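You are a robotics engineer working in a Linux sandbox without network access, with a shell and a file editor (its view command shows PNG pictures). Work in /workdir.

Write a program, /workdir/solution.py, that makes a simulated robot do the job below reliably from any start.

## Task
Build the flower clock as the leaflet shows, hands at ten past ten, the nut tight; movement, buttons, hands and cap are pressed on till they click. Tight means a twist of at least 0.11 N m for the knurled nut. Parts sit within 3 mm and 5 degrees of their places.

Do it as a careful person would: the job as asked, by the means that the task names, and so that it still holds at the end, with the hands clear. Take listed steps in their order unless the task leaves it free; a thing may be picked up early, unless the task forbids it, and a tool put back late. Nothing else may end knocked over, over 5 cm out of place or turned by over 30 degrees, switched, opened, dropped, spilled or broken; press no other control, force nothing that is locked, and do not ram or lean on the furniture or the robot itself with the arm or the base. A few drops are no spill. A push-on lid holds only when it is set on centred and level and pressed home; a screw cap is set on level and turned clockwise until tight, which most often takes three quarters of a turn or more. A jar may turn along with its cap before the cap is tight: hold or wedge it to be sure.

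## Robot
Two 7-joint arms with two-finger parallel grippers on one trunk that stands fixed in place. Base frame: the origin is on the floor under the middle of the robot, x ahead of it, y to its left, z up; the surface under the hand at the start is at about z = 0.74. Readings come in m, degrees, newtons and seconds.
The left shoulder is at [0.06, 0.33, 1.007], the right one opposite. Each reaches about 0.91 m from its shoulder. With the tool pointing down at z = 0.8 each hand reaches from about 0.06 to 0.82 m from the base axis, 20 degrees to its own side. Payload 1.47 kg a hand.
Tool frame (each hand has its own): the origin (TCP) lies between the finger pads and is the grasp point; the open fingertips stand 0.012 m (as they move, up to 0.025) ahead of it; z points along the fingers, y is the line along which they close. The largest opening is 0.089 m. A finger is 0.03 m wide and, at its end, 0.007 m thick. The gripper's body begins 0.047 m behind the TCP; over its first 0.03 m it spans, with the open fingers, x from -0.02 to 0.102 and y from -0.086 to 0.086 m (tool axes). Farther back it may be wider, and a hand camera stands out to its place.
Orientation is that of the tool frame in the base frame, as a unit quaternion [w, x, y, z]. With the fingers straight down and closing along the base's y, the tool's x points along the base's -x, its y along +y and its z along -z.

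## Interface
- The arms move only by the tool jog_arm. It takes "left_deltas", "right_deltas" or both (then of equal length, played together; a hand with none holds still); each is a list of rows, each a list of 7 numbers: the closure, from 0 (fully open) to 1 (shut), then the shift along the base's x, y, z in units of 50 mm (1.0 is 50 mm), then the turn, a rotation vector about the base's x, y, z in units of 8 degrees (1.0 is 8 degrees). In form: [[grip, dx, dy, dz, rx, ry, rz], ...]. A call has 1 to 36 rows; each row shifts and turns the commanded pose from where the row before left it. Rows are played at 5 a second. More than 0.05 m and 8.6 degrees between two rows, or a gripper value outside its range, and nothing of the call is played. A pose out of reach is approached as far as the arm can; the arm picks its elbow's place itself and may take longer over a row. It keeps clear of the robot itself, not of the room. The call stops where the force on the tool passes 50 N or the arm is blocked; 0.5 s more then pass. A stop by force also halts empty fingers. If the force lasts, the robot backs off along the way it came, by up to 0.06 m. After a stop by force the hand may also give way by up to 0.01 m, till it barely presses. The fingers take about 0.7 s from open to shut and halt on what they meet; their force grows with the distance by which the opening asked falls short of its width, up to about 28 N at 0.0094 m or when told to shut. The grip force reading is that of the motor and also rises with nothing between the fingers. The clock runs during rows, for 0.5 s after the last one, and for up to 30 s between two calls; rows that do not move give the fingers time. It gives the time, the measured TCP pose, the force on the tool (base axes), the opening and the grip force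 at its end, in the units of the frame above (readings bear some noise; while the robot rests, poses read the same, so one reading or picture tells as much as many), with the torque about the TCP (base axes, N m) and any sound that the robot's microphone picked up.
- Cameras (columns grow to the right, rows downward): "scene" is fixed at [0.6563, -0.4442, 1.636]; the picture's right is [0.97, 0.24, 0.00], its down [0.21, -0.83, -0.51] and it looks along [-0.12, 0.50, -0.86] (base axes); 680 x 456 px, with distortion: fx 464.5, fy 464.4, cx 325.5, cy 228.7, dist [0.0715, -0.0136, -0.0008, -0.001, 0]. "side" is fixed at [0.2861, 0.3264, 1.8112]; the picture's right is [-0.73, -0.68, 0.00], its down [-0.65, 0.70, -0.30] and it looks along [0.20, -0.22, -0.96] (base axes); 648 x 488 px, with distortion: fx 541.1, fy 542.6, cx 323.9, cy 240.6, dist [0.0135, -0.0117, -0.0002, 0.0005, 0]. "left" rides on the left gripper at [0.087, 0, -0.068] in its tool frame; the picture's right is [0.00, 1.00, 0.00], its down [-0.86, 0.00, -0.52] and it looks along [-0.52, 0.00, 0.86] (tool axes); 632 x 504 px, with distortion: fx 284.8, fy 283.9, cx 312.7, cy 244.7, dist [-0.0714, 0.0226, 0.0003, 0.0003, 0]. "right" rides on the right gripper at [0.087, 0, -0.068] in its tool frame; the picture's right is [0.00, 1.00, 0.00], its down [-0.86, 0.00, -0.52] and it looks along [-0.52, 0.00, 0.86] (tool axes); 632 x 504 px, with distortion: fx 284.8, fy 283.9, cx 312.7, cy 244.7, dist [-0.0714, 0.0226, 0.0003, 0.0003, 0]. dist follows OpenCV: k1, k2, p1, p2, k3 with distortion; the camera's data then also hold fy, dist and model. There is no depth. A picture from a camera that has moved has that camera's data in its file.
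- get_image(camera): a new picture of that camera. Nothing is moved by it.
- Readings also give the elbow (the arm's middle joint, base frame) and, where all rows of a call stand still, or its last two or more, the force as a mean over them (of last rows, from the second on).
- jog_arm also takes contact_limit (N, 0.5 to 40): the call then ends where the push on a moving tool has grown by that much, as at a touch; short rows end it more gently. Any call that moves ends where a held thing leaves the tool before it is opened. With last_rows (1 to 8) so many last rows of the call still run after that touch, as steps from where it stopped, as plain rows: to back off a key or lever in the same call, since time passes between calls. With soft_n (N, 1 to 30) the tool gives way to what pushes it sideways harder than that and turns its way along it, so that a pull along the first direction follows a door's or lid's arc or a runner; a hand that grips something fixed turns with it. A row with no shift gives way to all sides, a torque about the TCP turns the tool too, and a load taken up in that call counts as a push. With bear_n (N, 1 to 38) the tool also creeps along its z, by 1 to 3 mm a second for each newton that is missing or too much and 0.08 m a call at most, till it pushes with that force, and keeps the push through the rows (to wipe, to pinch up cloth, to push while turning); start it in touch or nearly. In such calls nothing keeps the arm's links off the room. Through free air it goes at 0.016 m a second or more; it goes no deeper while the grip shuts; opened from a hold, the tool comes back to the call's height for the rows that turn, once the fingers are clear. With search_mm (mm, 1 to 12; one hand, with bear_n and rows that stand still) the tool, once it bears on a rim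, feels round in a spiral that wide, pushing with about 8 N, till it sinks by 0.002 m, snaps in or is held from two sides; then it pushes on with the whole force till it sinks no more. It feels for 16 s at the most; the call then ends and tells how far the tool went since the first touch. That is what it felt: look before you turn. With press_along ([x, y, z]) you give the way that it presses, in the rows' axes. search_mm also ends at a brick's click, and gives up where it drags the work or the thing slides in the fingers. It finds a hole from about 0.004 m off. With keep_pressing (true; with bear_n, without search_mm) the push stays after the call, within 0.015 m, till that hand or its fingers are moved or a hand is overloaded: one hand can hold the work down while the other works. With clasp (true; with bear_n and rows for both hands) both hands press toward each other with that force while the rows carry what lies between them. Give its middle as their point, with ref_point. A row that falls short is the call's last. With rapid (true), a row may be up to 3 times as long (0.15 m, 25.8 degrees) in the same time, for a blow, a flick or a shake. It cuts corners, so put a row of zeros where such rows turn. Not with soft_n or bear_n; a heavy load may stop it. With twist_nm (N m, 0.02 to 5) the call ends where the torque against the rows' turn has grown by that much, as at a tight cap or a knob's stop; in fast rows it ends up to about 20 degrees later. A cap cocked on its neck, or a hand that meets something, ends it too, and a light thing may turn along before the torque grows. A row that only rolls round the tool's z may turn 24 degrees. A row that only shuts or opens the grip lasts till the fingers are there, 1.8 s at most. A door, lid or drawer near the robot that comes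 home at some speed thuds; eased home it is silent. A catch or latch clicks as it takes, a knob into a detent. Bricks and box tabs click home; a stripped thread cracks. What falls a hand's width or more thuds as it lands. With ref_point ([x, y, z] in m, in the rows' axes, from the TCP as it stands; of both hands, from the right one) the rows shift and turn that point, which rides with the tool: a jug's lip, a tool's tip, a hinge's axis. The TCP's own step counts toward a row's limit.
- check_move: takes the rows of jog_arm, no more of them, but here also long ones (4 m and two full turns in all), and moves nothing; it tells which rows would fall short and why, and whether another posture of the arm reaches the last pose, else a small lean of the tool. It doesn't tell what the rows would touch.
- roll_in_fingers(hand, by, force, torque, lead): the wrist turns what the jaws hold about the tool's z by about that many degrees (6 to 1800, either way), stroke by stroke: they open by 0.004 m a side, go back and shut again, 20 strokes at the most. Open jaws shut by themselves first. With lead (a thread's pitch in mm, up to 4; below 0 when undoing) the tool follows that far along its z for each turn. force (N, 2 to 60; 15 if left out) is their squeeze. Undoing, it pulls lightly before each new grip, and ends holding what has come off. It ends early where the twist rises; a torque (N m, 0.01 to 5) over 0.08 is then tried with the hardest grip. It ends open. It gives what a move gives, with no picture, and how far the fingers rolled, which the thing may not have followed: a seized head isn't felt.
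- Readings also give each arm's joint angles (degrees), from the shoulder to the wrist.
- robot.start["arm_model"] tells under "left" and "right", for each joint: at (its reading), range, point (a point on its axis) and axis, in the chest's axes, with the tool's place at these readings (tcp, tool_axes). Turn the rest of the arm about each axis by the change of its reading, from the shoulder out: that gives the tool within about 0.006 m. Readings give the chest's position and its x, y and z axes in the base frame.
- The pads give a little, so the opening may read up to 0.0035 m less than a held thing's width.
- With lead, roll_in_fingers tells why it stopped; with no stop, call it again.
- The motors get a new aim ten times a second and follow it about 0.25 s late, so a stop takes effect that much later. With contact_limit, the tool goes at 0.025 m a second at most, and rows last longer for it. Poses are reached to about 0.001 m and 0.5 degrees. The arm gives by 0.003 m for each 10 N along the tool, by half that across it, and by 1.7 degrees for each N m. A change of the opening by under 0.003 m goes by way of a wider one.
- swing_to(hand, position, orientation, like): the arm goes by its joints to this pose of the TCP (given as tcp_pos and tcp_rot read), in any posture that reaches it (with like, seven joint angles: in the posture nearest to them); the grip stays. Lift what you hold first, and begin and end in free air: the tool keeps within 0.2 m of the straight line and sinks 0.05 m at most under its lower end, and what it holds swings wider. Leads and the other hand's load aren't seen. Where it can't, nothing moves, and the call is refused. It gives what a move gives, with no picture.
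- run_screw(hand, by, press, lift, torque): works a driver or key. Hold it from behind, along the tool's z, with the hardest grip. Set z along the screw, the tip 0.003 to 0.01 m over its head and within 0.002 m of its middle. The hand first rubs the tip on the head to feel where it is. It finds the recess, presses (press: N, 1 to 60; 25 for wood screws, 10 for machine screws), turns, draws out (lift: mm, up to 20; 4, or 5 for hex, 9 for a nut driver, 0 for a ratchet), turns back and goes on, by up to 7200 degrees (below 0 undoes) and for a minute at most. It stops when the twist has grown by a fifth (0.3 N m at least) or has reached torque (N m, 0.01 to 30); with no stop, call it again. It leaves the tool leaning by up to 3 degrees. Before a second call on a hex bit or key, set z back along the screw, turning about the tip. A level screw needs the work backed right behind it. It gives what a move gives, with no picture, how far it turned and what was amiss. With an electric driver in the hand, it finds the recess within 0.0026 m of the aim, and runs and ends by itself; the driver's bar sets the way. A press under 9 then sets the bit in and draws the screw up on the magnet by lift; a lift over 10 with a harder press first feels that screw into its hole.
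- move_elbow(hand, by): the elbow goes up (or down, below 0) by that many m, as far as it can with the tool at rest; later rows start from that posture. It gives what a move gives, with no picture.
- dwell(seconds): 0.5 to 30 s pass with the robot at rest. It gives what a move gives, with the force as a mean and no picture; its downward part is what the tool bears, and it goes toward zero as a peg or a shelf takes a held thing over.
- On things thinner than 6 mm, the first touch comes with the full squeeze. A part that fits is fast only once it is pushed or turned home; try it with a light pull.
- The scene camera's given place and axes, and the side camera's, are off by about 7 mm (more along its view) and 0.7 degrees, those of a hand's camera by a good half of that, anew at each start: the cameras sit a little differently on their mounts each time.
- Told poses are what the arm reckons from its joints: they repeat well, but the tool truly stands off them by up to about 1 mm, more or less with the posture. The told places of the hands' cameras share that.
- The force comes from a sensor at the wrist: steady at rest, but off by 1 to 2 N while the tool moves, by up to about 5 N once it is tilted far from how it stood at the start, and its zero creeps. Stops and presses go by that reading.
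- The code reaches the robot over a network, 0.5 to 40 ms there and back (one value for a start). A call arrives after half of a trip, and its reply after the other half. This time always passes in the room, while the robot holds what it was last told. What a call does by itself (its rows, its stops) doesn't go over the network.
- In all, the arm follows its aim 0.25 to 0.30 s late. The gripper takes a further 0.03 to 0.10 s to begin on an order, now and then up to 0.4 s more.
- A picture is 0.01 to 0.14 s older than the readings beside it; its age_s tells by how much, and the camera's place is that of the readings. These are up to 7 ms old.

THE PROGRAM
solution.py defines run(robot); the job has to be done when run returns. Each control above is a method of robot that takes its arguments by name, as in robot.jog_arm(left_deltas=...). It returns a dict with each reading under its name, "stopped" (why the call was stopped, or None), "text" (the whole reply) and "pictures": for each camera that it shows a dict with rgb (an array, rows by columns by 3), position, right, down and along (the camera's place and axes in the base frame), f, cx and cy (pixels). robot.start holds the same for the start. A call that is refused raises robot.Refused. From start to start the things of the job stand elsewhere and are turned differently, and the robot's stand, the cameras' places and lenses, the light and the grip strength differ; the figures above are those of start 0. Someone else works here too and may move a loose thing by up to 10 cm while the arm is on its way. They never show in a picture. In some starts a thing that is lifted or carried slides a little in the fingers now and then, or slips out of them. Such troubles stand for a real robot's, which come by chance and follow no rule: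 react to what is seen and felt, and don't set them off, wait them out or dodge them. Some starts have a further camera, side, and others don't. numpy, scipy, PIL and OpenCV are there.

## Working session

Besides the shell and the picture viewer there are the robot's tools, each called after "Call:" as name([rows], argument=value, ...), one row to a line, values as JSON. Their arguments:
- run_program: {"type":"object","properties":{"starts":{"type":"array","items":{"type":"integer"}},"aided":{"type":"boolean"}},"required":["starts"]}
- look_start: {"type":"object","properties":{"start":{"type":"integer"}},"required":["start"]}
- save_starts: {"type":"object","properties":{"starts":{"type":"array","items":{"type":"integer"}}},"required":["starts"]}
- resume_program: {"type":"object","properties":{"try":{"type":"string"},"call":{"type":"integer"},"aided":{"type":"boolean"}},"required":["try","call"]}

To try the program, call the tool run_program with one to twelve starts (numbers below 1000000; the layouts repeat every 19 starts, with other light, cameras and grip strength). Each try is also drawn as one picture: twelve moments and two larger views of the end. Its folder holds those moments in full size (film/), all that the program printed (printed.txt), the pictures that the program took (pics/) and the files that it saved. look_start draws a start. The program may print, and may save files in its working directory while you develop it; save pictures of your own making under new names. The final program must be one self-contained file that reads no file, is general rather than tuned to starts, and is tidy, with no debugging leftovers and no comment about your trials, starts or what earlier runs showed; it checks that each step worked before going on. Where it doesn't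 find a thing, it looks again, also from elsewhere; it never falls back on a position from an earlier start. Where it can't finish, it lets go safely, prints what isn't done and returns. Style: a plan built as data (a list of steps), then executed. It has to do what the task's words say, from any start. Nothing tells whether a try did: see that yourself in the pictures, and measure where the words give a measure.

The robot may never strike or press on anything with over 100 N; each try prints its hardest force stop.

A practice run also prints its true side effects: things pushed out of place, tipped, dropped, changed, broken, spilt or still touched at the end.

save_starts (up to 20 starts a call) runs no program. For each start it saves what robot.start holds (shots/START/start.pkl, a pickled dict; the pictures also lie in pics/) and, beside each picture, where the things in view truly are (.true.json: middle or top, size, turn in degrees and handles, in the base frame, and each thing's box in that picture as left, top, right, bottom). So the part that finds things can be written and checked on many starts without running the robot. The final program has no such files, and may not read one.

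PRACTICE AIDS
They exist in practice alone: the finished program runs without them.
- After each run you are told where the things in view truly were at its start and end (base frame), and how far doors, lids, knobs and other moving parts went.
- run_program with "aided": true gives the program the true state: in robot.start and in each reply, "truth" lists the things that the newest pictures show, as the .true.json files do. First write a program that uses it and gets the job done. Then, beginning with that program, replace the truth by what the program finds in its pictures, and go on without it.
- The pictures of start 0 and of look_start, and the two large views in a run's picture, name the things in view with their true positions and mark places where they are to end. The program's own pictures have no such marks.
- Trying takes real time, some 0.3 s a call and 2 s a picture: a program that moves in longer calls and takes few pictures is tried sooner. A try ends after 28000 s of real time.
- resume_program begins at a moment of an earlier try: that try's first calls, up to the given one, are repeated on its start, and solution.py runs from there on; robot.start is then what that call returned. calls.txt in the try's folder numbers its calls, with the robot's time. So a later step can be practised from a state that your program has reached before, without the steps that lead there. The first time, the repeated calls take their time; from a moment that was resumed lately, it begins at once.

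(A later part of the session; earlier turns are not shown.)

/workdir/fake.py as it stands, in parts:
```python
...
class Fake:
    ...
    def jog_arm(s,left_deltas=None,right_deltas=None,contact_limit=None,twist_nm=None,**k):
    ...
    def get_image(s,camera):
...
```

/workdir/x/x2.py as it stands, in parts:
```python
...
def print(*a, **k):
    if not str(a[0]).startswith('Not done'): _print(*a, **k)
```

```bash
cd /workdir && cat src/z_dev.py; cat build.py; cat dv.py; cat L; cat fake.py | head -150
```

```text
# ================================================================ DEV ONLY
import pickle, io, zlib, base64, time, traceback, functools, sys
np.set_printoptions(precision=2, suppress=True, linewidth=250)
_ALLK = [DIAL, CASE, MOVEMENT, RUBBER_WASHER, BRASS_WASHER, NUT, CAP, HOUR_HAND, MINUTE_HAND] + BUTTONS
_IDS = {}
for _k in _ALLK:
    _IDS['K' + _k.name] = _k
    for _a in ('grip', 'carry'):
        if getattr(_k, _a): _IDS[_a + _k.name] = getattr(_k, _a)
_BYID = {id(v): k for k, v in _IDS.items()}
_CLS = {n: globals()[n] for n in ('Builder', 'Arm', 'Scene', 'Thing', 'Pose', 'Load', 'Grasp', 'Kind', 'Grip')}
class _P(pickle.Pickler):
    light = False
    def persistent_id(s, o):
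        if isinstance(o, Tap): return 'robot'
        if isinstance(o, type) and o.__name__ in _CLS: return 'C' + o.__name__
        if s.light and isinstance(o, np.ndarray) and o.size > 100000: return 'big'
        return _BYID.get(id(o))
class _U(pickle.Unpickler):
    robot = big = None
    def persistent_load(s, k): return s.robot if k == 'robot' else s.big if k == 'big' else _CLS[k[1:]] if k[0] == 'C' else _IDS[k]
def dumps(o, light=False):
    f = io.BytesIO(); p = _P(f); p.light = light; p.dump(o); return zlib.compress(f.getvalue())
def loads(b, robot=None, big=None):
    u = _U(io.BytesIO(zlib.decompress(b))); u.robot = robot; u.big = big; return u.load()
_LOG = [None]
def log(*a):
    if _LOG[0]: print(*a, file=_LOG[0], flush=True)
def mm(p): return '(' + ' '.join(f'{x * 1000:.1f}' for x in p) + ')'
def ps(p): return f'{mm(p.p)} y{p.yaw:.1f} t{p.tilt:.1f}'
def where():
    f, out = sys._getframe(2), []
    while f:
        if f.f_code.co_name not in ('_co', 'play', 'call', 'wrapped', 'run', 'carry_out', '<module>') and f.f_globals is globals(): out.append(f.f_code.co_name)
        f = f.f_back
    return '.'.join(out[::-1][-4:])
class Tap:
    def __init__(s, robot, calls=0):
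        s.r, s.start, s.Refused, s.calls, s.builder, s.t, s.pics = robot, robot.start, robot.Refused, calls, None, 0, 0
    def __getattr__(s, name):
        def call(**k):
            if name == 'get_image' and s.builder: open(f'look{s.calls + 1}.z', 'wb').write(dumps(s.builder, True))
            s.calls += 1
            try: r = getattr(s.r, name)(**k)
            except s.Refused as e:
                log(s.calls, name, 'REFUSED', e); raise
            h = k.get('hand') or k.get('camera') or ('left' if 'left_deltas' in k else 'right')
            s.t = r.get('time', s.t); s.pics += name == 'get_image'
            rows = np.array(k.get(h + '_deltas', np.zeros((0, 7))))
            what = f'{len(rows)}r d{mm(rows[:, 1:4].sum(0) * .05)} a{np.linalg.norm(rows[:, 4:].sum(0)) * 8:.0f}' if len(rows) else f'{name} #{s.pics}'
            lim = {a: round(b, 2) if isinstance(b, float) else b for a, b in k.items() if not a.endswith('deltas') and name == 'jog_arm'}
            if name == 'get_image':
                log(s.calls, h[0], where(), what)
                if r.get('truth'):
                    s.truth = r['truth']; pickle.dump(r['truth'], open(f'truth{s.calls}.pk', 'wb'))
            else:
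                log(f"{s.calls} {s.t:.0f}s {h[0]} {where()} {what} {lim or ''} -> {mm(r[h + '_tcp_pos'])} F{r[h + '_wrist_force']} Tz{r[h + '_ft_torque'][2]} w{r[h + '_gripper_width'] * 1000:.1f} g{r[h + '_grasp_force']} q{r[h + '_joint angles'][2]:.0f},{r[h + '_joint angles'][6]:.0f}", str(r.get('stopped') or '')[:60], r.get('heard') or '')
            return r
        return call
def spy(cls, name, tell):
    if not hasattr(cls, name): return
    f = getattr(cls, name)
    @functools.wraps(f)
    def wrapped(s, *a, **k):
        t = time.process_time()
        try: r = f(s, *a, **k)
        except Trouble as e:
            log(f'   {name}: TROUBLE {e}'); raise
        try: log(f'   {name} {time.process_time() - t:.1f}s:', tell(s, r, *a, **k))
        except Exception as e: log(f'   {name} (tell failed {e!r})')
        return r
    setattr(cls, name, wrapped)
_LASTFIT = [None]
_fit_init = Fit.__init__
def _fi(s, *a, **k):
    _fit_init(s, *a, **k); _LASTFIT[0] = s
Fit.__init__ = _fi
def lf(): f = _LASTFIT[0]; return f'[sup {f.support:.2f} n{f.count} b{f.bloom:.2f}]'
def th(t): return t and f'{t.kind.name} {ps(t.pose)} s{t.score:.2f}'
def gs(g): return f'{g.arm.hand} {"grip" if g.load.grip is g.load.kind.grip else "CARRY"} {mm(g.tool.p)} yaw {wrap(tool_yaw(g.tool)):.0f} lean {180 - g.tool.tilt:.0f} in{mm(g.load.pose.p)} ground {g.on_ground} play {g.play}'
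spy(Builder, 'see_clock', lambda s, r, *a, **k: f'{r} {ps(s.scene.clock.pose)} {lf()}')
spy(Builder, 'see_load', lambda s, r, v: f'{r} d{mm(s.arm.load.pose.p - s.arm.load.as_taken.p)} t{(s.arm.load.as_taken.inverse() * s.arm.load.pose).tilt:.1f} y{(s.arm.load.as_taken.inverse() * s.arm.load.pose).yaw:.1f} world {ps(v.tool * s.arm.load.pose)} {[float(x) for x in s.dbg]}')
spy(Builder, 'seen_at', lambda s, r, v, st, h: f'{th(r)} miss {ps((s.scene.clock.pose * st.seat).inverse() * r.pose)} {lf()}')
spy(Builder, 'inspect', lambda s, r, t, *a: f'{th(t)} -> {th(r)}')
spy(Builder, 'plan_grasp', lambda s, r, t, *a: f'{th(t)}: {r[1] and gs(r[1])}')
spy(Builder, 'calibrate', lambda s, r, arm, t: f'{th(t)} corr {mm(arm.correction.p)} {turn_of(arm.correction.R)}')
spy(Builder, 'survey', lambda s, r: f'board {ps(s.scene.board)} leaflet {ps(s.scene.leaflet)} clock {ps(s.scene.clock.pose)}\n' + '\n'.join('      ' + th(t) for t in s.scene.things))
spy(Builder, 'gap', lambda s, r, t: f'{r * 1000:.1f} off {mm((s.arm.pose * s.arm.load.pose).p - (s.scene.clock.pose * t).p)}')
spy(Scene, 'locate_board', lambda s, r, *a: f'{ps(s.board)} {lf()}')
RESUME = None
UNTIL = 99
_carry = Builder.carry_out
def _co(s, step):
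    tap = s.left.robot; i = [p.name for p in make_plan()].index(step.name)
    if i >= UNTIL: return False
    open(f'step{i}.z', 'wb').write(dumps((s, tap.calls, i)))
    log(f'=== step {i} {step.name} after call {tap.calls}'); t, c = tap.t, tap.calls
    r = _carry(s, step)
    _TIMES.append(f'{i}:{tap.t - t:.0f}' + ('' if r else '!'))
    return r
Builder.carry_out = _co
_TIMES = []
_run, _plan, _binit, _survey = run, make_plan, Builder.__init__, Builder.survey
def run(robot):
    global make_plan
    import os
    _LOG[0] = open('log.txt', 'w'); tap = Tap(robot); t0 = time.time(); first = [0]
    def init(s, robot, plan):
        _binit(s, robot, plan); tap.builder = s
        if RESUME:
            b, tap.calls, i = loads(base64.b64decode(RESUME), tap)
            s.__dict__.update(b.__dict__); del plan[:i]
    Builder.__init__ = init
    if RESUME: Builder.survey = lambda s: None
    try: _run(tap)
    except Exception:
        print(traceback.format_exc()[-1200:]); log(traceback.format_exc())
    print(f'sim {tap.t:.0f}s real {time.time() - t0:.0f}s cpu {time.process_time():.0f}s calls {tap.calls} pics {tap.pics}', ' '.join(_TIMES))
"""python build.py [final] [until=N] [resume=runs/xxx:step]"""
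import sys,glob,base64,zlib,re
a=dict(x.split('=') if '=' in x else (x,1) for x in sys.argv[1:])
src=''.join(open(f).read() for f in sorted(glob.glob('/workdir/src/[a-y]_*.py')))
if 'final' not in a:
    d=open('/workdir/src/z_dev.py').read()
    if 'until' in a: d=d.replace('UNTIL = 99','UNTIL = '+a['until'])
    if 'resume' in a:
        r,s=a['resume'].split(':'); 
        f=[f for f in (f'{r}/st/step{s}.z',f'{r}/step{s}.z') if glob.glob(f)][0]
        d=d.replace('RESUME = None','RESUME = '+repr(base64.b64encode(open(f,'rb').read())))
        print([l for l in open(r+'/log.txt') if l.startswith(f'=== step {s} ')])
    src+=d
    if 'exp' in a: src+=open(a['exp']).read()
compile(src,'solution.py','exec'); open(a.get('out','/workdir/solution.py'),'w').write(src); print(len(src.splitlines()),'lines')
"""dev: reload a look from a run"""
from lab import *
exec(open('/workdir/src/z_dev.py').read().split('_LOG = [None]')[0]+"\nclass Tap: pass\n")
def look(run,call):
    b=loads(open(f'/workdir/runs/{run}/look{call}.z','rb').read())
    k=[int(l.split('#')[1]) for l in open(f'/workdir/runs/{run}/log.txt') if l.startswith(f'{call} ') and 'get_image' in l][0]
    f=sorted((x for x in glob.glob(f'/workdir/runs/{run}/pics/*.png') if '/000_' not in x),key=lambda x:int(x.split('/')[-1].split('_')[0]))
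    f=f[k-1+len(f)-sum('get_image' in l for l in open(f'/workdir/runs/{run}/log.txt'))]
    j=json.load(open(f[:-4]+'.json')); j['rgb']=cv2.imread(f)[...,::-1]
    return b,HandView(j,b.arm.width,b.arm.correction)
def mm(p): return '(' + ' '.join(f'{x * 1000:.1f}' for x in p) + ')'
def ps(p): return f'{mm(p.p)} y{p.yaw:.1f} t{p.tilt:.1f}'
_look=look
def look(run,call):
    b,v=_look(run,call); sc=b.scene
    if sc.leaflet:
        x, y, _ = np.moveaxis(sc.leaflet.inverse()(GRID), -1, 0); depth, half_width, top = LEAFLET[3]
        sc.fixed = stamp((sc.leaflet.p[2] + np.maximum(1 - abs(x / depth - 1), 0) * top * (abs(y) < half_width)).astype(np.float32), map(sc.board, [MAT] + FIXTURES))
    return b,v
def crop(v,solids,at,r=60,size=300):
    uv=v.project(at).astype(int); bx=[max(uv[0]-r,0),max(uv[1]-r,0),uv[0]+r,uv[1]+r]
    return cv2.resize(draw(v,solids,size,box=bx),(size,size))
def show(ims,n=5,f='v/a.png'):
    ims=list(ims); ims+=[ims[0]*0]*(-len(ims)%n if len(ims)>n else 0)
    cv2.imwrite('/workdir/'+f,np.vstack([np.hstack(ims[i:i+n]) for i in range(0,len(ims),n)])[...,::-1])
def refix(sc):
    x, y, _ = np.moveaxis(sc.leaflet.inverse()(GRID), -1, 0); depth, half_width, top = LEAFLET[3]
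    sc.fixed = stamp((sc.leaflet.p[2] + np.maximum(1 - abs(x / depth - 1), 0) * top * (abs(y) < half_width)).astype(np.float32), map(sc.board, [MAT] + FIXTURES))
def step(run,n):
    b,_,_=loads(open(f'/workdir/runs/{run}/step{n}.z','rb').read()); return b
#!/bin/bash
# L run_start pattern [before] [after] [matches]: log excerpts
grep -v "get_image" runs/$1/log.txt | sed -E 's/stopped in row ([0-9]*) \([a-z]* hand\): /STOP\1 /; s/contact_limit/cl/; s/ [0-9]\.[0-9]s:/:/; s/the force on the tool changed.{0,3}//; s/ a0 / /; s/ Tz-?0\.0[01]? / /; s/ +/ /g; s/\{.cl.: ([0-9.]*)\}/cl\1/; s/, /,/g; s/(take|lower|go|let_go)\.//g' | grep -v -E "${X:-^$}" | grep -E -m${5:-1} -B${3:-5} -A${4:-5} "$2" | cut -c1-${W:-150}
"""crude offline stand-in for the robot, to exercise the program's logic: python fake.py start [slip=p] [shove=p] [until=n]"""
import sys,os,glob,json,pickle,subprocess
A=dict(x.split('=') for x in sys.argv[2:]); S=int(sys.argv[1]); out=f'/tmp/fake{S}'; subprocess.run(f'rm -rf {out}; mkdir -p {out}; python /workdir/build.py out={out}/s.py until={A.get("until",99)} >/dev/null',shell=True); os.chdir(out)
exec(compile(open('s.py').read(),out+'/s.py','exec'))
rng=np.random.default_rng(S+int(A.get('seed',0)))
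def truth(s):
    T={}
    for f in glob.glob(f'/workdir/shots/{s}/pics/*.true.json'):
        for t in json.load(open(f))['things']: T[(t['name'],tuple(t['centre']))]=t
    return list(T.values())
def rgb(n):
    c=COLOURS[n.split()[0]]; h=(c[0]+c[1])/2%360; s=(c[2]+min(c[3],.8))/2; v=(c[4]+min(c[5],1.1))/2
    return cv2.cvtColor(np.float32([[[h,s,v]]]),cv2.COLOR_HSV2RGB)[0,0]*255
class Refused(Exception): pass
class Fake:
    Refused=Refused
    def __init__(s):
        st=pickle.load(open(f'/workdir/shots/{S}/start.pkl','rb')); s.cam=st['pictures']; s.t=0
        T=truth(S); d=np.array([t for t in T if 'dial' in t['name']][0]['centre']); c=np.r_[d[:2]-[.01,.3],.749]
        s.board=Pose(c+[.01,0,0]); s.leaflet=Pose(s.board((.21,0,-.009))); s.case=Thing(CASE,Pose(c)); K={k.name:k for k in _ALLK}
        s.things=[s.case,Thing(DIAL,Pose.level(s.board(DIAL_STAND.p),35)),Thing(HOUR_HAND,Pose.level(c+[.07,-.275,.008],-90)),Thing(MINUTE_HAND,Pose.level(c+[.121,-.275,.008],-90))]
        for t in T:
            n=t['name'].replace('flower ','').replace('clock ','').replace('knurled ','')
            if n not in K or n in('dial','case','hour hand','minute hand'): continue
            k=K[n]; p=np.array(t['centre'])
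            if k is MOVEMENT: s.things.append(Thing(k,Pose.level((*(p-heading(t['yaw']+90)*.006)[:2],t['foot_top_z'][0]),t['yaw']+90))); continue
            R=turn(UP*t['yaw'])@turn((0,t.get('tilt',0),0))
            if 20<t.get('tilt',0)<60:
                q=s.board.inverse()(p); o=azimuth((np.sign(q[0]),0) if abs(q[0])-.16>abs(q[1])-.42 else (0,np.sign(q[1]))); R=turn(UP*o)@turn((0,t['tilt'],0))
            if t.get('tilt',0)==0: p[2]=t['foot_top_z'][0]+k.height/2
            s.things.append(Thing(k,Pose(p-R[:,2]*k.height/2,R)))
        for k,n,p in [(b,3,None) for b in BUTTONS]+[(CAP,1,None),(NUT,1,0)]:
            while sum(t.kind is k for t in s.things)<n:
                q=s.board(np.r_[rng.uniform(-.13,.1),rng.uniform(-.38,-.1),0])
                if all(flat(t.pose.p-q)>t.kind.radius+.04 for t in s.things): s.things.append(Thing(k,Pose(q))); print('added',k.name)
        s.fixed=stamp(np.full(GRID.shape[:2],.74,np.float32),map(s.board,[MAT]+FIXTURES)); s.fast=set(); s.thread=4.5*MM; s.a={}
        for h in('left','right'):
            w,x,y,z=st[h+'_tcp_rot']; P=Pose(st[h+'_tcp_pos'],Rotation.from_quat([x,y,z,w]).as_matrix())
            s.a[h]=dict(cmd=P,pose=P,w=OPEN,g=0,held=None,q=st[h+'_joint angles'][6],F=0,T=0,side=1 if h=='left' else -1)
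        s.start=s.reply()
    def reply(s,stopped=None,heard=None):
        r=dict(time=s.t,stopped=stopped)
        if heard: r['heard']=heard
        for h,a in s.a.items():
            x,y,z,w=Rotation.from_matrix(a['pose'].R).as_quat()
            r.update({h+'_tcp_pos':list(a['pose'].p+[.001,-.0007,0]),h+'_tcp_rot':[w,x,y,z],h+'_gripper_width':a['w'],h+'_grasp_force':a['g'],h+'_wrist_force':[0,0,round(float(a['F']),1)],h+'_ft_torque':[0,0,round(a['T'],2)],h+'_joint angles':[0]*6+[a['q']],h+'_elbow':[.06,.33*a['side'],1.3]})
        return r
    def seat(s,t):
        for st in _plan():
            if st.kind is t.kind:
                P=s.case.pose*Pose(UP*(0 if st.kind in(MOVEMENT,RUBBER_WASHER,DIAL) else .032))*st.seat
                if flat(P.p-t.pose.p)<.012: return st,P
        return None,None
    def ground(s,t,pts):
        H=stamp(s.fixed,[x for o in s.things if o is not t and o.kind.radius>.02 and flat(o.pose.p-pts[0])<.2 for x in o.body if np.ptp(x[:,0])>.01]); return (H[cells(pts)]-pts[:,2]).max()
    def pen(s,a,P):
        tips=P(box((-12,12),(a['w']*500+1,-a['w']*500-1),(tip_reach(a['w'])*1000,)))
        pen=s.ground(a['held'] and a['held'][0],tips)-.002*(a['w']>.05) if tips[:,2].min()<.785 else -1
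        if a['held']:
            t,rel=a['held']; t.pose=P*rel; st,Q=s.seat(t)
            if st:
                z=Q.p[2]+(st.entry if flat(Q.p-t.pose.p)>.001 and t.pose.p[2]>Q.p[2]+st.entry-.004 and not a.get('in') else s.thread if t.kind is NUT else 0)
                a['in']=t.pose.p[2]<Q.p[2]+st.entry-.0005 and (z<Q.p[2]+st.entry or t.kind is NUT and flat(Q.p-t.pose.p)<.001 or a.get('in')); pen=max(pen,z-t.pose.p[2])
            elif t.pose.p[2]<.8: pen=max(pen,s.ground(t,np.vstack(t.body)))
        return pen
    def drop(s,a):
        t=a['held'][0]; a['held']=None; a['in']=False; st,Q=s.seat(t)
        if st and flat(Q.p-t.pose.p)<.003: t.pose=Pose.level(Q.p+UP*(s.thread if t.kind is NUT else 0),t.pose.yaw); return
        if t.pose.tilt<50: t.pose=t.pose.levelled()
        elif t.pose.tilt<130: t.pose=Pose(t.pose.p,turn(UP*azimuth(t.pose.R[:,2]))@turn((0,90,0)))
        t.pose=t.pose.shifted(UP*s.ground(t,np.vstack(t.body)))
    def jog_arm(s,left_deltas=None,right_deltas=None,contact_limit=None,twist_nm=None,**k):
        h='left' if left_deltas else 'right'; a=s.a[h]; rows=np.array(left_deltas or right_deltas); F0,T0=a['F'],a['T']; heard=[]; sh=np.array([.06,.33*a['side'],1.007])
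        assert len(rows)<=36 and 0<=rows[:,0].min() and rows[:,0].max()<=1
        for r in rows:
            assert np.linalg.norm(r[1:4])<=1.0001 and np.linalg.norm(r[4:])*8<=(24 if not r[1:6].any() or np.linalg.norm(r[4:6])<.01 else 8.6),r
            w=(1-r[0])*OPEN; s.t+=max(.2,np.linalg.norm(r[1:4])*2*bool(contact_limit))
            if a['held'] and w>a['w']+.001: s.drop(a)
            if not a['held']:
                w0=a['w']; a['w'],a['g']=w,.2
                for t in s.things:
                    for g in(t.kind.grip,t.kind.carry):
                        if g and w<g.width<w0 and not a['held'] and any(np.all(abs(q)<(.014,(w0-g.width)/2,.03)) and q[2]<tip_reach(g.width)+.003 for q in (a['pose'].inverse()(t.pose(p)) for p,_ in g.sites)):
                            rel=a['pose'].inverse()*t.pose
                            if t.kind is not DIAL and t not in s.fast: rel.p[1]=0
                            a['held']=(t,rel); a['w'],a['g']=g.width-.0005,5 if g.gentle else 25
            elif rng.random()<float(A.get('slip',0)) and a['pose'].p[2]>.83: print('  FAKE slip',a['held'][0].kind.name); s.drop(a); a['w'],a['g']=w,.2
            n=int(max(1,np.linalg.norm(r[1:4])*50/(.7 if contact_limit else 50),abs(r[6])*8/3*bool(twist_nm)))
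            for _ in range(n):
                old=a['cmd']; a['cmd']=P=old.nudged(np.r_[r[1:4]*.05,r[4:]*8]/n); wr=lambda P:P.p-.247*P.R[:,2]-sh
                dy=wrap(tool_yaw(P)-tool_yaw(old)); a['q']+=a['side']*(dy-wrap(azimuth(wr(P))-azimuth(wr(old))))
                if abs(a['q'])>175: print('  FAKE q7',a['q'],where())
                if np.linalg.norm(wr(P))>.73: print('  FAKE reach',round(np.linalg.norm(wr(P)),3),mm(P.p),where())
                t=a['held'] and a['held'][0]
                if t and t.kind is NUT and a['F']>0 and a.get('in'): s.thread+=dy/360*.00075
                a['T']=max(.01,-s.thread/.00075*8*.2) if t and t.kind is NUT and dy<0 else a['T']*(dy==0 and bool(t))
                pen=max(s.pen(a,P),0); was=a['F']; a['F']=pen/GIVE
                a['pose']=Pose((*a['pose'].p[:2],P.p[2]+pen),P.R) if pen and was else P.shifted(UP*pen)
                if t:
                    t.pose=a['pose']*a['held'][1]; st,Q=s.seat(t)
                    if st and a.get('in') and a['F']>4.5 and t not in s.fast and st.force and t.kind is not NUT: s.fast.add(t); heard.append('snap')
                why='contact' if contact_limit and a['F']-F0>contact_limit else 'twist' if twist_nm and a['T']-T0>twist_nm else 'force' if a['F']>50 else None
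                if why:
                    if why!='twist': a['cmd']=a['pose'].shifted(-UP*.0002); a['F']=.4
                    s.t+=.5; return s.reply(why,heard)
        s.t+=.5; return s.reply(None,heard)
    def swing_to(s,hand,position,orientation,like):
        w,x,y,z=orientation; a=s.a[hand]; a['cmd']=a['pose']=P=Pose(position,Rotation.from_quat([x,y,z,w]).as_matrix()); a['q']=like[6]; s.t+=3; return s.reply()
    def get_image(s,camera):
        a=s.a[camera]; C=a['pose']*CAMERA_MOUNT; pic=dict(s.cam[camera],position=C.p,right=C.R[:,0],down=C.R[:,1],along=C.R[:,2]); v=View(pic); im=np.zeros_like(v.rgb); im[:]=(150,140,150)
        if rng.random()<float(A.get('shove',0)):
            t=rng.choice([t for t in s.things if t.kind.radius<.02 and not s.seat(t)[0] and not any(b['held'] and b['held'][0] is t for b in s.a.values())] or [None])
            q=s.board(np.r_[rng.uniform(-.13,.1),rng.uniform(-.38,-.1),0])
            if t and all(flat(o.pose.p-q)>o.kind.radius+.04 for o in s.things): t.pose=Pose(q); print('  FAKE shove',t.kind.name)
        def fill(x,c):
            if ((x-C.p)@C.R[:,2]).min()<.01: x=x[(x-C.p)@C.R[:,2]>.01]
            if len(x)>2: cv2.fillConvexPoly(im,cv2.convexHull(np.round(v.project(x)*16).astype(np.int32)),tuple(map(float,c)),cv2.LINE_AA,4)
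        def big(x,c,n=12):
            lo,hi=x.min(0),x.max(0); X=np.linspace(lo,hi,n+1)
            for i in range(n):
                for j in range(n): fill(s.board(box(X[i:i+2,0]*1000+[-.3,.3],X[j:j+2,1]*1000+[-.3,.3],(lo[2]*1000,hi[2]*1000))),c)
        big(box((210,375),(-215,215),(-9,)),(240,240,240),5); big(MAT,MAT_RGB); big(RAIL,(130,150,190),4)
        for x in FIXTURES[1:]: fill(s.board(x),(140,140,140))
        def draw(t):
            k=t.kind; base=rgb(k.paint[0][1])
            for i,x in enumerate(k.shape[::-1]):
                hole=np.ptp(x[:,2])==0 and np.ptp(x[:,0])<.0095 and k is not DIAL and len(x)>10
                if hole and t.pose.R[:,2]@(C.p-t.pose.p)<0: continue
                c=base*(.4 if hole else [.85,1.15,1.0][i%3]) if k is not DIAL else base if i==0 else rgb('red') if x is DIAL_PRINT[0] else base*.6
                if k is CASE and any(x is y for y in HANGER): c=rgb('brass')*(.5 if x is HANGER[0] else 1)
                if k is MOVEMENT: c=rgb('red') if x is HOUSING[0] else (170,170,170) if any(x is y for y in SHAFT) else np.full(3,[50,50,80][i%3])
                fill(t.pose(x),c)
            if k in BUTTONS and t.pose.R[:,2]@(C.p-t.middle)>0: fill(t.pose(k.paint[1][0]*(1.4,1.4,1)),rgb(k.paint[1][1]))
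        held=a['held'] and a['held'][0]
        for t in sorted(s.things,key=lambda t:t.pose.p[2]):
            if t is not held: draw(t)
        for i,x in enumerate(both_sides(FINGER,a['w'])[::-1]): fill(a['pose'](x),np.full(3,[20,60,100][i%3]))
        if held: draw(held)
        pic['rgb']=np.clip(im+rng.normal(0,1,im.shape),0,255).astype(np.uint8); s.n=getattr(s,'n',0)+1; cv2.imwrite(f'{s.n:03d}.jpg',pic['rgb'][...,::-1])
        return dict(pictures={camera:pic})
F=Fake(); print("true board",F.board.p); run(F); print('fast',len(F.fast),'thread',round(F.thread*1000,2))
```

```bash
cd /workdir && W=190 ./L 024_start28 "=== step 0" 0 62; cat runs/024_start28/printed.txt | head -20; ls runs | tail -12
```

```text
movement: the movement did not click
movement: the part slipped out of the fingers
movement: no movement was found
movement: no movement was found
movement: no movement was found
movement: no movement was found
movement: no movement was found
movement: no movement was found
weave (0, 0) 17.0 11.3 False end -1.3 tilt 0
weave (0.9, 0) 17.1 12.1 False end -1.9 tilt 0
weave (-0.9, 0) 17.6 11.7 False end -0.5 tilt 0
rubbe press 0 24.8/0.2/F1.6 -> w24.8 g0.0 [([0.429, 0.272, 0.75], 0)]
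rubbe press 10 25.7/3.5/F11.9 -> w24.1 g0.1 [([0.428, 0.271, 0.75], 0)]
rubber washer stopped in row 1 (left hand): the force on the tool passed its limit at 50 N (the readings are from after the stop); the commanded pose is now the measured one
sim 1780s real 2002s cpu 73s calls 886 pics 297 
022_start26
022_start27
022_start28
023_start0
023_start1
023_start18
023_start28
024_start0
024_start1
024_start18
024_start28
025_start28
```

```bash
cd /workdir && for r in runs/022_start*; do n=$(basename $r); echo -n "$n: "; grep -A45 "=== step 0 " $r/log.txt | grep -E "close_on|lower.*feel|press" | sed -E 's/.* ([lr]) ([a-z_.]*) .*-> \(([^)]*)\) F(\[[^]]*\]).* (w[0-9.]*) .*q[-0-9,]*(.*)/\1 \3 \4 \5|/' | head -4 | tr '\n' ' '; echo; done
```

```text
022_start13: r 598.0 -160.2 777.1 [-0.5, 0.0, 0.1] w56.1| r 590.7 19.8 786.3 [0.0, 0.0, 0.8] w56.1| r 590.4 19.3 784.9 [-0.1, -0.1, 0.9] w56.1| r 481.5 164.8 777.5 [0.0, 0.0, 0.4] w26.0| 
022_start15: l 537.3 -88.0 779.3 [0.2, 0.0, -0.1] w56.0| l 491.7 120.4 789.8 [0.0, -0.1, -0.5] w56.0| l 490.8 120.8 787.6 [0.1, -0.3, -1.1] w56.0| l 381.5 265.8 777.3 [0.0, -0.2, -0.1] w25.9| 
022_start17: r 714.8 -138.5 778.3 [-0.1, 0.2, -0.2] w56.1| r 641.1 69.5 787.7 [0.1, -0.2, 0.8] w56.1| r 640.9 69.4 786.2 [-0.1, 0.0, 0.7] w56.1| l 532.2 215.1 777.7 [0.3, 0.0, 0.2] w26.0| 
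022_start18: r 557.4 -238.9 778.3 [0.0, 0.2, 0.4] w55.9| r 591.0 20.5 787.5 [-0.2, -0.2, 1.4] w55.9| r 590.8 20.1 786.3 [0.3, -0.2, 0.8] w55.9| r 481.2 165.3 777.1 [0.1, 0.3, 0.2] w25.8| 
022_start20: r 518.9 -184.7 776.3 [0.5, 0.0, 0.1] w56.0| r 591.2 20.0 785.1 [0.4, 0.1, 0.9] w56.0| r 591.5 20.2 783.9 [0.1, -0.1, 0.5] w56.0| r 481.4 164.6 776.0 [0.2, -0.1, -0.1] w26.0| 
022_start21: r 594.0 -45.5 777.3 [0.3, 0.0, -0.1] w56.4| r 490.9 119.8 786.8 [0.1, -0.1, 0.5] w56.4| r 490.8 119.9 785.5 [0.1, -0.3, 0.6] w56.4| l 380.8 265.3 776.7 [0.0, -0.2, 0.3] w25.9| 
022_start22: r 658.7 -74.7 776.7 [-0.1, -0.4, 0.2] w56.0| r 641.7 71.0 788.3 [0.0, -0.8, -0.5] w56.0| r 641.2 71.2 785.9 [-0.3, -0.2, 0.6] w56.0| r 641.7 71.5 784.9 [-1.1, -0.8, 0.8] w56.0| 
022_start23: l 588.9 -71.9 777.7 [-0.3, -0.4, -0.1] w56.0| l 591.2 69.4 787.1 [-0.2, -0.1, 0.6] w56.0| l 590.1 70.0 785.8 [0.0, -0.1, 0.6] w56.0| 
022_start24: 
022_start26: r 694.3 -145.3 777.4 [-0.3, 0.2, 0.0] w56.2| r 590.2 20.2 788.1 [-0.3, 0.2, -0.7] w56.2| r 589.6 19.8 786.8 [0.5, 0.5, 0.7] w56.2| r 589.4 19.8 785.3 [-0.3, -0.2, 0.6] w56.2| 
022_start27: r 667.4 -114.0 777.6 [0.3, -0.4, 2.4] w56.4| r 592.9 20.2 786.8 [0.2, 0.0, 1.2] w56.0| r 592.3 20.1 785.7 [0.1, 0.1, 1.1] w56.0| l 481.7 165.3 776.4 [-0.5, -0.1, 0.2] w26.0| 
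022_start28: l 661.0 -33.3 777.7 [0.1, 0.1, 0.0] w56.1| l 539.5 169.9 786.5 [0.0, 0.0, 0.0] w56.1| l 431.8 315.0 776.3 [0.1, 0.1, -0.1] w26.1| 
```

```bash
cd /workdir && sed -n 20,200p runs/024_start28/log.txt | grep -v "^      " | grep -v get_image | sed -E 's/stopped in row ([0-9]*) \([a-z]* hand\): /STOP\1 /; s/contact_limit/cl/; s/ [0-9]\.[0-9]s:/:/; s/the force on the tool changed.{0,3}//; s/ a0 / /; s/ Tz-?0\.0[01]? / /; s/ +/ /g' | sed -n 10,62p | cut -c1-175; cat runs/025_start28/printed.txt | head -30
```

```text
 plan_grasp: movement (662.3 -35.0 748.4) y-13.3 t0.0 s0.83: left grip (662.3 -35.0 777.0) yaw 167 lean 0 in(0.0 -0.0 28.5) ground False play 0.006
24 53s l take.grasp.go.travel 7r d(0.7 -3.5 -2.8) a27 -> (661.6 -34.0 840.5) F[0.2, 0.0, 0.1] w68.0 g0.1 q-8,15 
25 54s l _exp.take.grasp.move 4r d(0.4 0.0 -49.5) -> (662.5 -34.3 791.5) F[0.2, 0.2, 0.1] w68.0 g0.0 q-7,15 
26 57s l _exp.take.grasp.feel 9r d(-0.5 0.3 -14.5) {'cl': 2.0} -> (661.0 -33.9 777.5) F[0.2, 0.0, 0.1] w68.0 g0.0 q-7,15 
27 58s l _exp.take.grasp.close_on 1r d(0.0 0.0 0.0) -> (660.9 -33.9 777.7) F[0.2, 0.1, 0.0] w56.1 g24.5 q-7,15 
28 62s l _exp.bring.go.travel 13r d(-121.2 205.8 67.8) a13 -> (539.8 171.6 845.0) F[0.1, 0.0, -0.5] w56.1 g25.3 q-14,15 
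 see_load: True d(-0.8 0.1 -0.6) t1.1 y0.1 world (540.3 170.7 816.4) y0.3 t1.2 [2.0, 0.75, 0.74, 0.0]
 see_clock: True (541.8 169.2 748.8) y-0.0 t0.2 [sup 0.82 n866 b0.31]
30 63s l _exp.bring.line_up.move 2r d(1.1 -1.6 -0.0) a1 -> (541.0 169.6 844.9) F[-0.2, -0.1, -0.7] w56.1 g24.9 q-14,15 
 see_load: True d(-0.9 0.1 -0.4) t1.1 y0.1 world (542.2 168.7 816.4) y-0.2 t0.1 [1.8, 0.79, 0.77, 0.0]
 see_clock: True (542.0 169.2 749.0) y-0.0 t0.2 [sup 0.83 n860 b0.32]
 gap: 58.4 off (0.2 -0.5 58.4)
32 66s l _exp.bring.feel 13r d(-0.2 0.5 -51.5) {'cl': 2.0} -> (540.7 170.2 794.0) F[0.1, -0.2, -0.6] w56.1 g24.9 q-15,12 
 see_load: True d(-0.5 0.3 -1.2) t1.5 y0.3 world (542.2 169.4 765.9) y-0.1 t0.5 [2.7, 0.68, 0.64, 0.0]
 see_clock: True (542.0 169.3 748.9) y-0.0 t0.2 [sup 0.77 n899 b0.30]
 gap: 7.9 off (0.1 0.1 7.9)
34 68s l _exp.lower.settles.feel 9r d(-0.1 -0.1 -12.9) {'cl': 3} -> (540.6 170.1 788.7) F[0.1, -0.2, -0.4] w56.1 g24.6 q-15,12 STOP6 
 gap: 2.8 off (0.0 -0.2 2.8)
35 69s l _exp.lower.wiggle.shift 2r d(-0.3 0.1 -1.6) -> (540.2 170.5 787.4) F[0.3, -0.6, -0.5] w56.1 g25.1 q-15,12 
36 76s l _exp.lower.wiggle.weave 32r d(-0.0 0.0 0.0) {'cl': 5} -> (540.3 170.3 787.0) F[0.1, 0.4, 0.0] w56.1 g25.5 q-15,12 
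 gap: 1.1 off (-0.3 0.1 1.1)
37 77s l _exp.lower.settles.feel 5r d(0.0 0.0 -6.1) {'cl': 3} -> (540.5 170.1 785.0) F[0.3, 0.2, -0.1] w56.1 g24.9 q-14,12 STOP4 
 gap: -0.9 off (-0.1 -0.2 -0.9)
38 79s l _exp.press.feel 8r d(-2.7 0.9 -13.0) {'cl': 10.0} -> (540.3 170.2 785.0) F[-0.4, 0.3, 0.7] w56.1 g24.9 q-14,12 STOP5 
39 81s l _exp.press.feel 14r d(-5.0 1.7 -24.0) {'cl': 20.0} -> (540.1 170.5 784.9) F[-0.8, 0.5, 0.7] Tz-0.02 w56.1 g24.7 q-14,12 STOP8 
40 82s l _exp.press.wiggle.shift 2r d(-0.3 0.1 -1.6) -> (540.3 170.3 784.8) F[-1.8, 0.8, 3.8] Tz-0.06 w56.1 g25.2 q-14,12 
41 89s l _exp.press.wiggle.weave 32r d(-0.0 0.0 0.0) {'cl': 5} -> (540.5 170.3 784.9) F[-0.7, -0.3, 3.4] w56.1 g24.5 q-14,12 
42 92s l _exp.press.feel 19r d(-7.3 2.4 -35.0) {'cl': 30.0} -> (540.5 170.6 784.9) F[-1.1, 0.6, 2.0] Tz0.02 w56.1 g24.9 q-14,12 STOP10 
43 92s l _exp.press.wiggle.shift 2r d(-0.3 0.1 -1.6) -> (540.6 170.5 784.8) F[-1.8, 0.5, 4.3] w56.1 g24.6 q-14,12 
44 99s l _exp.press.wiggle.weave 32r d(-0.0 -0.0 0.0) {'cl': 5} -> (540.5 170.0 784.9) F[-0.1, -0.2, 3.3] w56.1 g24.3 q-14,12 
45 102s l _exp.press.feel 19r d(-7.3 2.4 -35.0) {'cl': 30.0} -> (540.2 170.4 784.9) F[-0.8, 0.6, 1.4] Tz-0.04 w56.1 g25.0 q-14,12 STOP10 
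46 103s l press.caught.ease.shift 2r d(0.2 -0.1 0.9) -> (540.3 170.3 785.0) F[0.2, 0.2, 0.0] w56.1 g24.4 q-14,13 
47 104s l _exp.press.caught 4r d(0.0 0.0 3.0) -> (540.2 170.3 788.0) F[0.2, -0.2, -0.8] Tz-0.02 w56.1 g24.1 q-14,13 
48 106s l _exp.let_go.caught 4r d(0.0 0.0 3.0) -> (540.1 170.2 791.7) F[0.1, 0.0, -0.6] w56.1 g24.7 q-14,13 
49 108s l let_go.set_down.go.travel 12r d(-85.3 -241.2 53.8) a1 -> (477.7 -13.9 845.3) F[0.3, 0.1, 0.5] w0.0 g19.8 q-7,37 STOP11 the held thing left the tool; 
50 109s l _exp.let_go.open_to 1r d(0.0 0.0 0.0) -> (475.3 -13.8 845.1) F[0.2, -0.3, -0.3] w7.9 g0.0 q-7,38 
51 110s l _exp.let_go.go.travel 1r d(0.0 0.0 0.0) -> (475.4 -13.7 845.1) F[0.0, -0.1, -0.2] w7.9 g0.0 q-7,38 
52 114s l find_clock.look_from.go.travel 19r d(106.3 185.3 103.4) a137 -> (582.3 171.3 947.8) F[0.0, 0.0, 0.0] w88.8 g0.1 q4,-119 
 see_clock: True (541.8 169.2 748.7) y-0.3 t0.0 [sup 0.93 n924 b0.26]
54 116s l find.look_from.go.travel 2r d(-0.0 0.7 0.9) -> (582.3 172.6 948.7) F[0.1, 0.0, -0.1] w88.8 g0.0 q4,-120 
56 121s l find.look_from.go.travel 21r d(99.6 -0.9 -0.2) a138 -> (682.3 171.9 947.9) F[-0.3, -0.3, -0.4] Tz0.02 w88.8 g0.0 q-15,19 
58 123s l use.park.swing.travel 3r d(-50.9 0.1 0.0) -> (631.2 172.6 948.1) F[0.3, -0.4, -0.4] Tz0.03 w88.8 g0.1 q-16,24 
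59 125s l use.park.swing.swing swing_to #15 -> (339.4 470.1 1000.3) F[-0.2, -0.2, -0.2] w88.8 g0.1 q-0,0 
60 130s r find.look_from.go.travel 23r d(242.8 490.0 -52.2) a181 -> (582.1 21.0 948.1) F[-0.1, 0.1, -0.1] w88.8 g0.1 q23,-113 
62 133s r use.park.swing.swing swing_to #16 -> (339.8 -469.7 999.7) F[-0.1, 0.1, 0.1] w88.8 g0.1 q0,0 
63 137s l find.look_from.go.travel 19r d(242.7 -148.4 -51.9) a148 -> (583.1 322.3 947.9) F[0.0, 0.0, 0.1] w88.8 g0.2 q3,-120 
65 140s l find.look_from.go.travel 8r d(-191.3 -150.0 0.6) a24 -> (391.9 172.9 948.6) F[0.3, 0.0, 0.0] Tz-0.02 w88.8 g0.0 q13,-125 
67 143s l use.park.swing.swing swing_to #18 -> (339.9 470.1 999.8) F[0.1, -0.2, -0.1] w88.8 g0.1 q0,-0 
68 147s r find.look_from.go.travel 18r d(342.7 489.7 -51.5) a36 -> (682.2 20.6 948.7) F[-0.4, -0.2, 0.1] w88.8 g0.0 q31,54 
70 148s r use.park.swing.travel 3r d(-50.1 0.1 0.0) -> (632.5 20.3 948.8) F[-0.3, 0.1, 0.4] Tz-0.02 w88.8 g0.1 q34,59 
71 151s r use.park.swing.swing swing_to #19 -> (339.4 -470.0 999.8) F[0.1, -0.1, -0.6] w88.8 g0.0 q0,0 
72 154s l find.look_from.go.travel 12r d(342.2 -148.6 -51.4) a36 -> (682.5 321.7 948.6) F[0.2, -0.1, -0.2] w88.8 g0.0 q13,6 
74 155s l use.park.swing.travel 3r d(-50.6 0.1 0.0) -> (631.8 321.8 948.2) F[0.1, -0.3, -0.1] w88.8 g0.1 q14,4 
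[-0.002, 1.0, -0.002, 0.009] [{'name': 'clock movement', 'centre': [0.548, 0.17, 0.783], 'size': [0.056, 0.068, 0.05], 'yaw': -90.0, 'tilt': 0, 'foot_top_z': [0.758, 0.808]}]
(0, 0, 3) (0, 0, 0) [540.2 170.6 788.6] [-0.002, 1.0, -0.002, 0.009] [0.1, -0.2, -0.7] [0.04, 0.01, -0.01] None
(-2, 0.7, -13) (0, 0, 0) [540.5 170.7 785.2] [-0.001, 1.0, -0.002, 0.008] [-0.1, 0.1, 0.3] [0.01, 0.06, -0.02] None
(0, 0, 8) (0, 0, 0) [540.2 170.7 793.1] [-0.002, 1.0, -0.002, 0.009] [0.0, -0.1, -0.8] [0.02, 0.0, 0.0] None
(0, 0, -12) (0, 0, 0) [540.7 170.7 785.1] [-0.002, 1.0, -0.002, 0.009] [0.2, -0.2, -0.2] [0.01, 0.02, 0.0] None
(-2, 0.7, -10) (0, 0, 0) [540.5 170.7 785. ] [-0.002, 1.0, -0.002, 0.008] [-0.5, 0.2, 0.7] [-0.02, 0.02, -0.01] None
(0, 0, -3) (0, 0, 0) [540.6 170.7 784.9] [0.0, 1.0, -0.003, 0.008] [-2.5, 1.1, 5.8] [-0.05, 0.09, -0.04] None
(0, 0, 0) (0, 0, 1.5) [540.7 170.2 785. ] [-0.001, 1.0, 0.007, 0.009] [-1.0, 0.2, 5.0] [-0.12, 0.04, -0.24] None
(0, 0, 0) (0, 0, -3) [540.8 170.  785. ] [-0.001, 1.0, -0.01, 0.007] [-1.1, -0.1, 5.4] [-0.08, 0.05, 0.21] None
(0, 0, 0) (0, 0, 1.5) [540.4 170.2 785. ] [-0.001, 1.0, -0.002, 0.007] [-1.7, 0.3, 5.4] [-0.13, 0.07, -0.09] None
(0, 0, 0) (0, 2, 0) [541.1 170.2 785. ] [0.0, 1.0, -0.003, -0.007] [0.1, 0.8, 5.0] [-0.04, -0.1, 0.01] None
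(0, 0, 0) (0, -4, 0) [540.2 170.2 785.4] [-0.001, 1.0, -0.003, 0.025] [-2.5, 0.8, 6.4] [-0.08, 0.16, -0.05] None
(0, 0, 0) (0, 2, 0) [540.8 170.4 784.8] [0.0, 1.0, 0.0, 0.009] [-0.8, -0.1, 4.6] [-0.04, 0.11, 0.03] None
(0, 0, 0) (2, 0, 0) [540.7 169.5 786.1] [-0.016, 1.0, -0.002, 0.008] [-1.0, 0.3, 6.6] [-0.21, 0.12, -0.01] None
(0, 0, 0) (-4, 0, 0) [541.  170.7 785.8] [0.011, 1.0, -0.003, 0.009] [-0.2, 0.7, 5.9] [0.25, 0.14, 0.01] None
(0, 0, 0) (2, 0, 0) [540.8 170.1 785. ] [0.0, 1.0, -0.003, 0.008] [0.5, 0.3, 3.8] [-0.02, 0.05, -0.01] None
```

```bash
cd /workdir && W=175 ./L 022_start28 "=== step 0" 0 30; cat solution.py | tail -50
```

```text
=== step 0 movement after call 21
 plan_grasp: movement (661.5 -31.9 748.6) y-13.4 t0.0 s0.91: left grip (661.5 -31.9 777.1) yaw 167 lean 0 in(0.0 0.0 28.5) ground False play 0.006
22 48s l inspect.look_from.travel 16r d(107.0 -502.2 -34.6) a105 -> (661.3 -31.0 843.1) F[0.0,0.2,0.2] w88.8 g0.0 q-3,16 
 inspect: movement (661.5 -31.9 748.6) y-13.4 t0.0 s0.91 -> movement (661.4 -34.5 748.5) y-13.6 t0.0 s0.58
 plan_grasp: movement (661.4 -34.5 748.5) y-13.6 t0.0 s0.58: left grip (661.4 -34.5 777.1) yaw 166 lean 0 in(-0.0 -0.0 28.5) ground False play 0.006
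24 51s l grasp.travel 2r d(-0.2 -2.4 -2.2) -> (660.9 -33.9 840.6) F[0.0,0.0,-0.1] w68.0 g0.1 q-3,16 
25 52s l grasp.move 4r d(0.3 0.4 -49.6) -> (661.1 -33.4 790.6) F[0.2,-0.1,0.1] w68.0 g0.0 q-3,17 
26 54s l grasp.feel 8r d(0.1 -0.1 -13.6) cl2.0 -> (660.9 -33.2 777.6) F[0.1,0.3,0.1] w68.0 g0.0 q-3,17 
27 56s l grasp.close_on 1r d(0.0 0.0 0.0) -> (661.0 -33.3 777.7) F[0.1,0.1,0.0] w56.1 g24.9 q-3,17 
28 59s l bring.travel 13r d(-120.7 205.1 67.9) a14 -> (539.5 172.5 845.6) F[0.1,-0.1,-0.6] w56.1 g25.0 q-11,15 
 see_load: True d(0.2 0.1 -0.4) t1.0 y0.1 world (540.4 171.2 816.5) y0.1 t1.1 [0.5,0.8,0.8,0.0]
 see_clock: True (541.8 169.0 748.6) y-0.0 t0.2 [sup 0.81 n863 b0.31]
30 60s l bring.line_up.move 2r d(1.0 -2.5 -0.0) a1 -> (541.3 169.7 845.5) F[0.1,0.1,-0.6] w56.1 g24.8 q-12,16 
 see_load: True d(0.3 0.2 -0.5) t0.9 y0.1 world (543.0 169.2 816.8) y-0.4 t0.2 [0.4,0.78,0.8,0.0]
 see_clock: True (542.0 169.5 748.7) y-0.1 t0.2 [sup 0.82 n861 b0.31]
 gap: 59.1 off (1.0 -0.3 59.1)
32 64s l bring.feel 13r d(-1.0 0.3 -52.2) cl2.0 -> (540.5 170.3 793.8) F[0.1,-0.1,-0.5] w56.1 g24.6 q-10,15 
 see_load: True d(1.1 0.1 -1.4) t0.8 y0.0 world (542.6 169.6 766.3) y-0.4 t0.1 [1.4,0.69,0.69,0.0]
 see_clock: True (541.9 169.2 749.1) y-0.0 t0.1 [sup 0.76 n893 b0.29]
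 gap: 8.2 off (0.7 0.4 8.2)
34 66s l settles.feel 9r d(-0.7 -0.4 -13.2) cl3 -> (539.5 169.9 786.5) F[0.0,0.0,0.0] w56.1 g24.8 q-10,14 STOP8 nap
35 67s l release.open_to 1r d(0.0 0.0 0.0) -> (539.3 169.9 786.4) F[0.1,-0.2,-0.2] w63.4 g0.1 q-10,14 
36 68s l on_seat.travel 5r d(0.0 0.0 55.0) -> (539.5 169.8 841.8) F[0.0,-0.1,-0.1] w63.4 g0.2 q-11,16 
 see_clock: True (541.7 169.1 749.1) y-0.2 t0.1 [sup 0.85 n899 b0.29]
 seen_at: movement (541.2 169.0 759.0) y-0.5 t0.1 s0.76 miss (-0.5 -0.1 0.9) y-0.3 t0.0 [sup 0.76 n324 b-0.00]
=== step 1 rubber washer after call 37
 plan_grasp: rubber washer (431.7 314.1 756.5) y0.0 t0.0 s0.94: left grip (431.7 314.1 776.3) yaw -180 lean 0 in(0.0 -0.0 19.8) ground False play 0.006
38 70s l inspect.look_from.travel 6r d(-108.2 145.2 0.4) a1 -> (430.7 314.4 841.9) F[0.3,0.0,-0.1] w88.8 g0.1 q-18,5 
 inspect: rubber washer (431.7 314.1 756.5) y0.0 t0.0 s0.94 -> rubber washer (431.8 314.2 756.5) y-0.0 t0.0 s0.79
 plan_grasp: rubber washer (431.8 314.2 756.5) y-0.0 t0.0 s0.79: left grip (431.8 314.2 776.3) yaw 180 lean 0 in(0.0 0.0 19.8) ground False play 0.006
40 72s l grasp.travel 2r d(0.6 0.8 -0.7) -> (432.2 315.9 841.9) F[0.0,-0.2,0.0] w38.0 g0.1 q-18,4 
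import numpy as np
def run(robot):
    def j(d=(0,0,0),r=(0,0,0),n=2,**k):
        row=[1]+[x/50/n for x in d]+[x/8/n for x in r]
        a=robot.jog_arm(left_deltas=[row]*n+[[1,0,0,0,0,0,0]]*2,**k)
        print(d,r,np.round(np.array(a['left_tcp_pos'])*1000,1),a['left_tcp_rot'],a['left_wrist_force'],a['left_ft_torque'],a.get('heard'))
        return 'snap' in str(a.get('heard'))
    print(robot.start['left_tcp_rot'],[t for t in robot.start.get('truth',[]) if 'move' in t['name']])
    j((0,0,3))
    if j((-2,.7,-13),n=7,contact_limit=12): return
    j((0,0,8))
    if j((0,0,-12),n=6,contact_limit=3) or j((-2,.7,-10),n=5,contact_limit=12): return
    j((0,0,-3))
    for r in [(0,0,1.5),(0,0,-3),(0,0,1.5),(0,2,0),(0,-4,0),(0,2,0),(2,0,0),(-4,0,0),(2,0,0)]:
        if j(r=r): return
```

```bash
cd /workdir && cat > solution.py <<'EOF'
import numpy as np
def run(robot):
    G=[1]
    def j(d=(0,0,0),r=(0,0,0),n=2,**k):
        row=G+[x/50/n for x in d]+[x/8/n for x in r]
        a=robot.jog_arm(left_deltas=[row]*n+[G+[0,0,0,0,0,0]]*2,**k)
        print(d,r,np.round(np.array(a['left_tcp_pos'])*1000,1),a['left_wrist_force'],a['left_gripper_width'],a.get('heard'),(a.get('stopped') or '')[:30])
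        return 'snap' in str(a.get('heard'))
    def tr():
        a=robot.get_image(camera='left'); print([t for t in a.get('truth',[]) if 'move' in t['name'] or 'case' in t['name']])
    j((0,0,25))
    if j((0,0,-30),n=15,contact_limit=3) or j((-2,.7,-10),n=5,contact_limit=12): return
    j((0,0,1))
    G[0]=0.28; j(); tr()
    G[0]=1; j()
    if j((-2,.7,-10),n=5,contact_limit=12): return
    j((0,0,60))
    if j((0,0,-66),n=22,contact_limit=3) or j((-2,.7,-10),n=5,contact_limit=12): return
    tr()
EOF
```

```text
(no output)
```

Call:
resume_program(try="runs/024_start28", call=46, aided=true)

```text
start 28: the program ran to its end; ended at 116 s after 8 calls; force stops 0; side effects: clock case is still touched; clock movement is still touched; picture: runs/026_start28/film.png
truly, at the start (base frame, m): rubber washer middle [0.432, 0.315, 0.758], turned -90.0 degrees; brass washer middle [0.492, 0.315, 0.758], turned -90.0 degrees; clock dial middle [0.552, 0.47, 0.774], turned -55.0 degrees; clock movement middle [0.669, -0.035, 0.774], turned -103.0 degrees; knurled nut middle [0.415, 0.195, 0.753], turned 0.0 degrees; purple flower button middle [0.469, -0.256, 0.752], turned 9.0 degrees; yellow flower button middle [0.359, -0.265, 0.745], turned 74.0 degrees; pink flower button middle [0.615, 0.027, 0.754], turned 0.0 degrees; blue flower button middle [0.549, -0.01, 0.754], turned -58.0 degrees; purple flower button middle [0.642, -0.219, 0.754], turned 133.0 degrees; yellow flower button middle [0.587, -0.174, 0.754], turned -127.0 degrees; pink flower button middle [0.402, -0.135, 0.754], turned 6.0 degrees; blue flower button middle [0.414, 0.065, 0.754], turned 115.0 degrees; purple flower button middle [0.442, -0.202, 0.754], turned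 53.0 degrees; yellow flower button middle [0.418, 0.133, 0.754], turned -148.0 degrees; pink flower button middle [0.758, -0.12, 0.745], turned -85.0 degrees
truly, at the end (base frame, m): rubber washer middle [0.432, 0.315, 0.758], turned -90.0 degrees; brass washer middle [0.492, 0.315, 0.758], turned -90.0 degrees; clock dial middle [0.552, 0.47, 0.774], turned -55.0 degrees; clock movement middle [0.548, 0.171, 0.782], turned -90.0 degrees; knurled nut middle [0.415, 0.195, 0.753], turned 0.0 degrees; purple flower button middle [0.469, -0.256, 0.752], turned 8.0 degrees; yellow flower button middle [0.359, -0.265, 0.745], turned 74.0 degrees; pink flower button middle [0.615, 0.027, 0.754], turned 0.0 degrees; blue flower button middle [0.549, -0.01, 0.754], turned -58.0 degrees; purple flower button middle [0.642, -0.219, 0.754], turned 133.0 degrees; yellow flower button middle [0.587, -0.174, 0.754], turned -127.0 degrees; pink flower button middle [0.402, -0.135, 0.754], turned 6.0 degrees; blue flower button middle [0.414, 0.065, 0.754], turned 115.0 degrees; purple flower button middle [0.442, -0.202, 0.754], turned 53.0 degrees; yellow flower button middle [0.418, 0.133, 0.754], turned -148.0 degrees; pink flower button middle [0.758, -0.12, 0.745], turned -85.0 degrees
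(0, 0, 25) (0, 0, 0) [540.4 170.7 810.6] [0.1, -0.2, -0.9] 0.0561 None 
(0, 0, -30) (0, 0, 0) [540.6 170.6 785.3] [-0.1, -0.1, 0.0] 0.0561 None stopped in row 15 (left hand):
(-2, 0.7, -10) (0, 0, 0) [540.5 170.7 785.3] [-0.2, 0.2, 0.0] 0.0561 None stopped in row 5 (left hand): 
(0, 0, 1) (0, 0, 0) [540.7 170.7 786. ] [-0.1, 0.0, -0.8] 0.0561 None 
(0, 0, 0) (0, 0, 0) [540.7 170.7 786. ] [0.0, 0.0, -0.1] 0.064 None 
[{'name': 'clock movement', 'centre': [0.548, 0.171, 0.783], 'size': [0.056, 0.068, 0.05], 'yaw': -90.0, 'tilt': 0, 'foot_top_z': [0.758, 0.808]}]
(0, 0, 0) (0, 0, 0) [540.7 170.7 786.2] [0.0, 0.0, -0.1] 0.0561 None 
(-2, 0.7, -10) (0, 0, 0) [540.2 170.4 784.9] [-0.8, 0.4, 0.3] 0.0561 snap stopped in row 5 (left hand):
```

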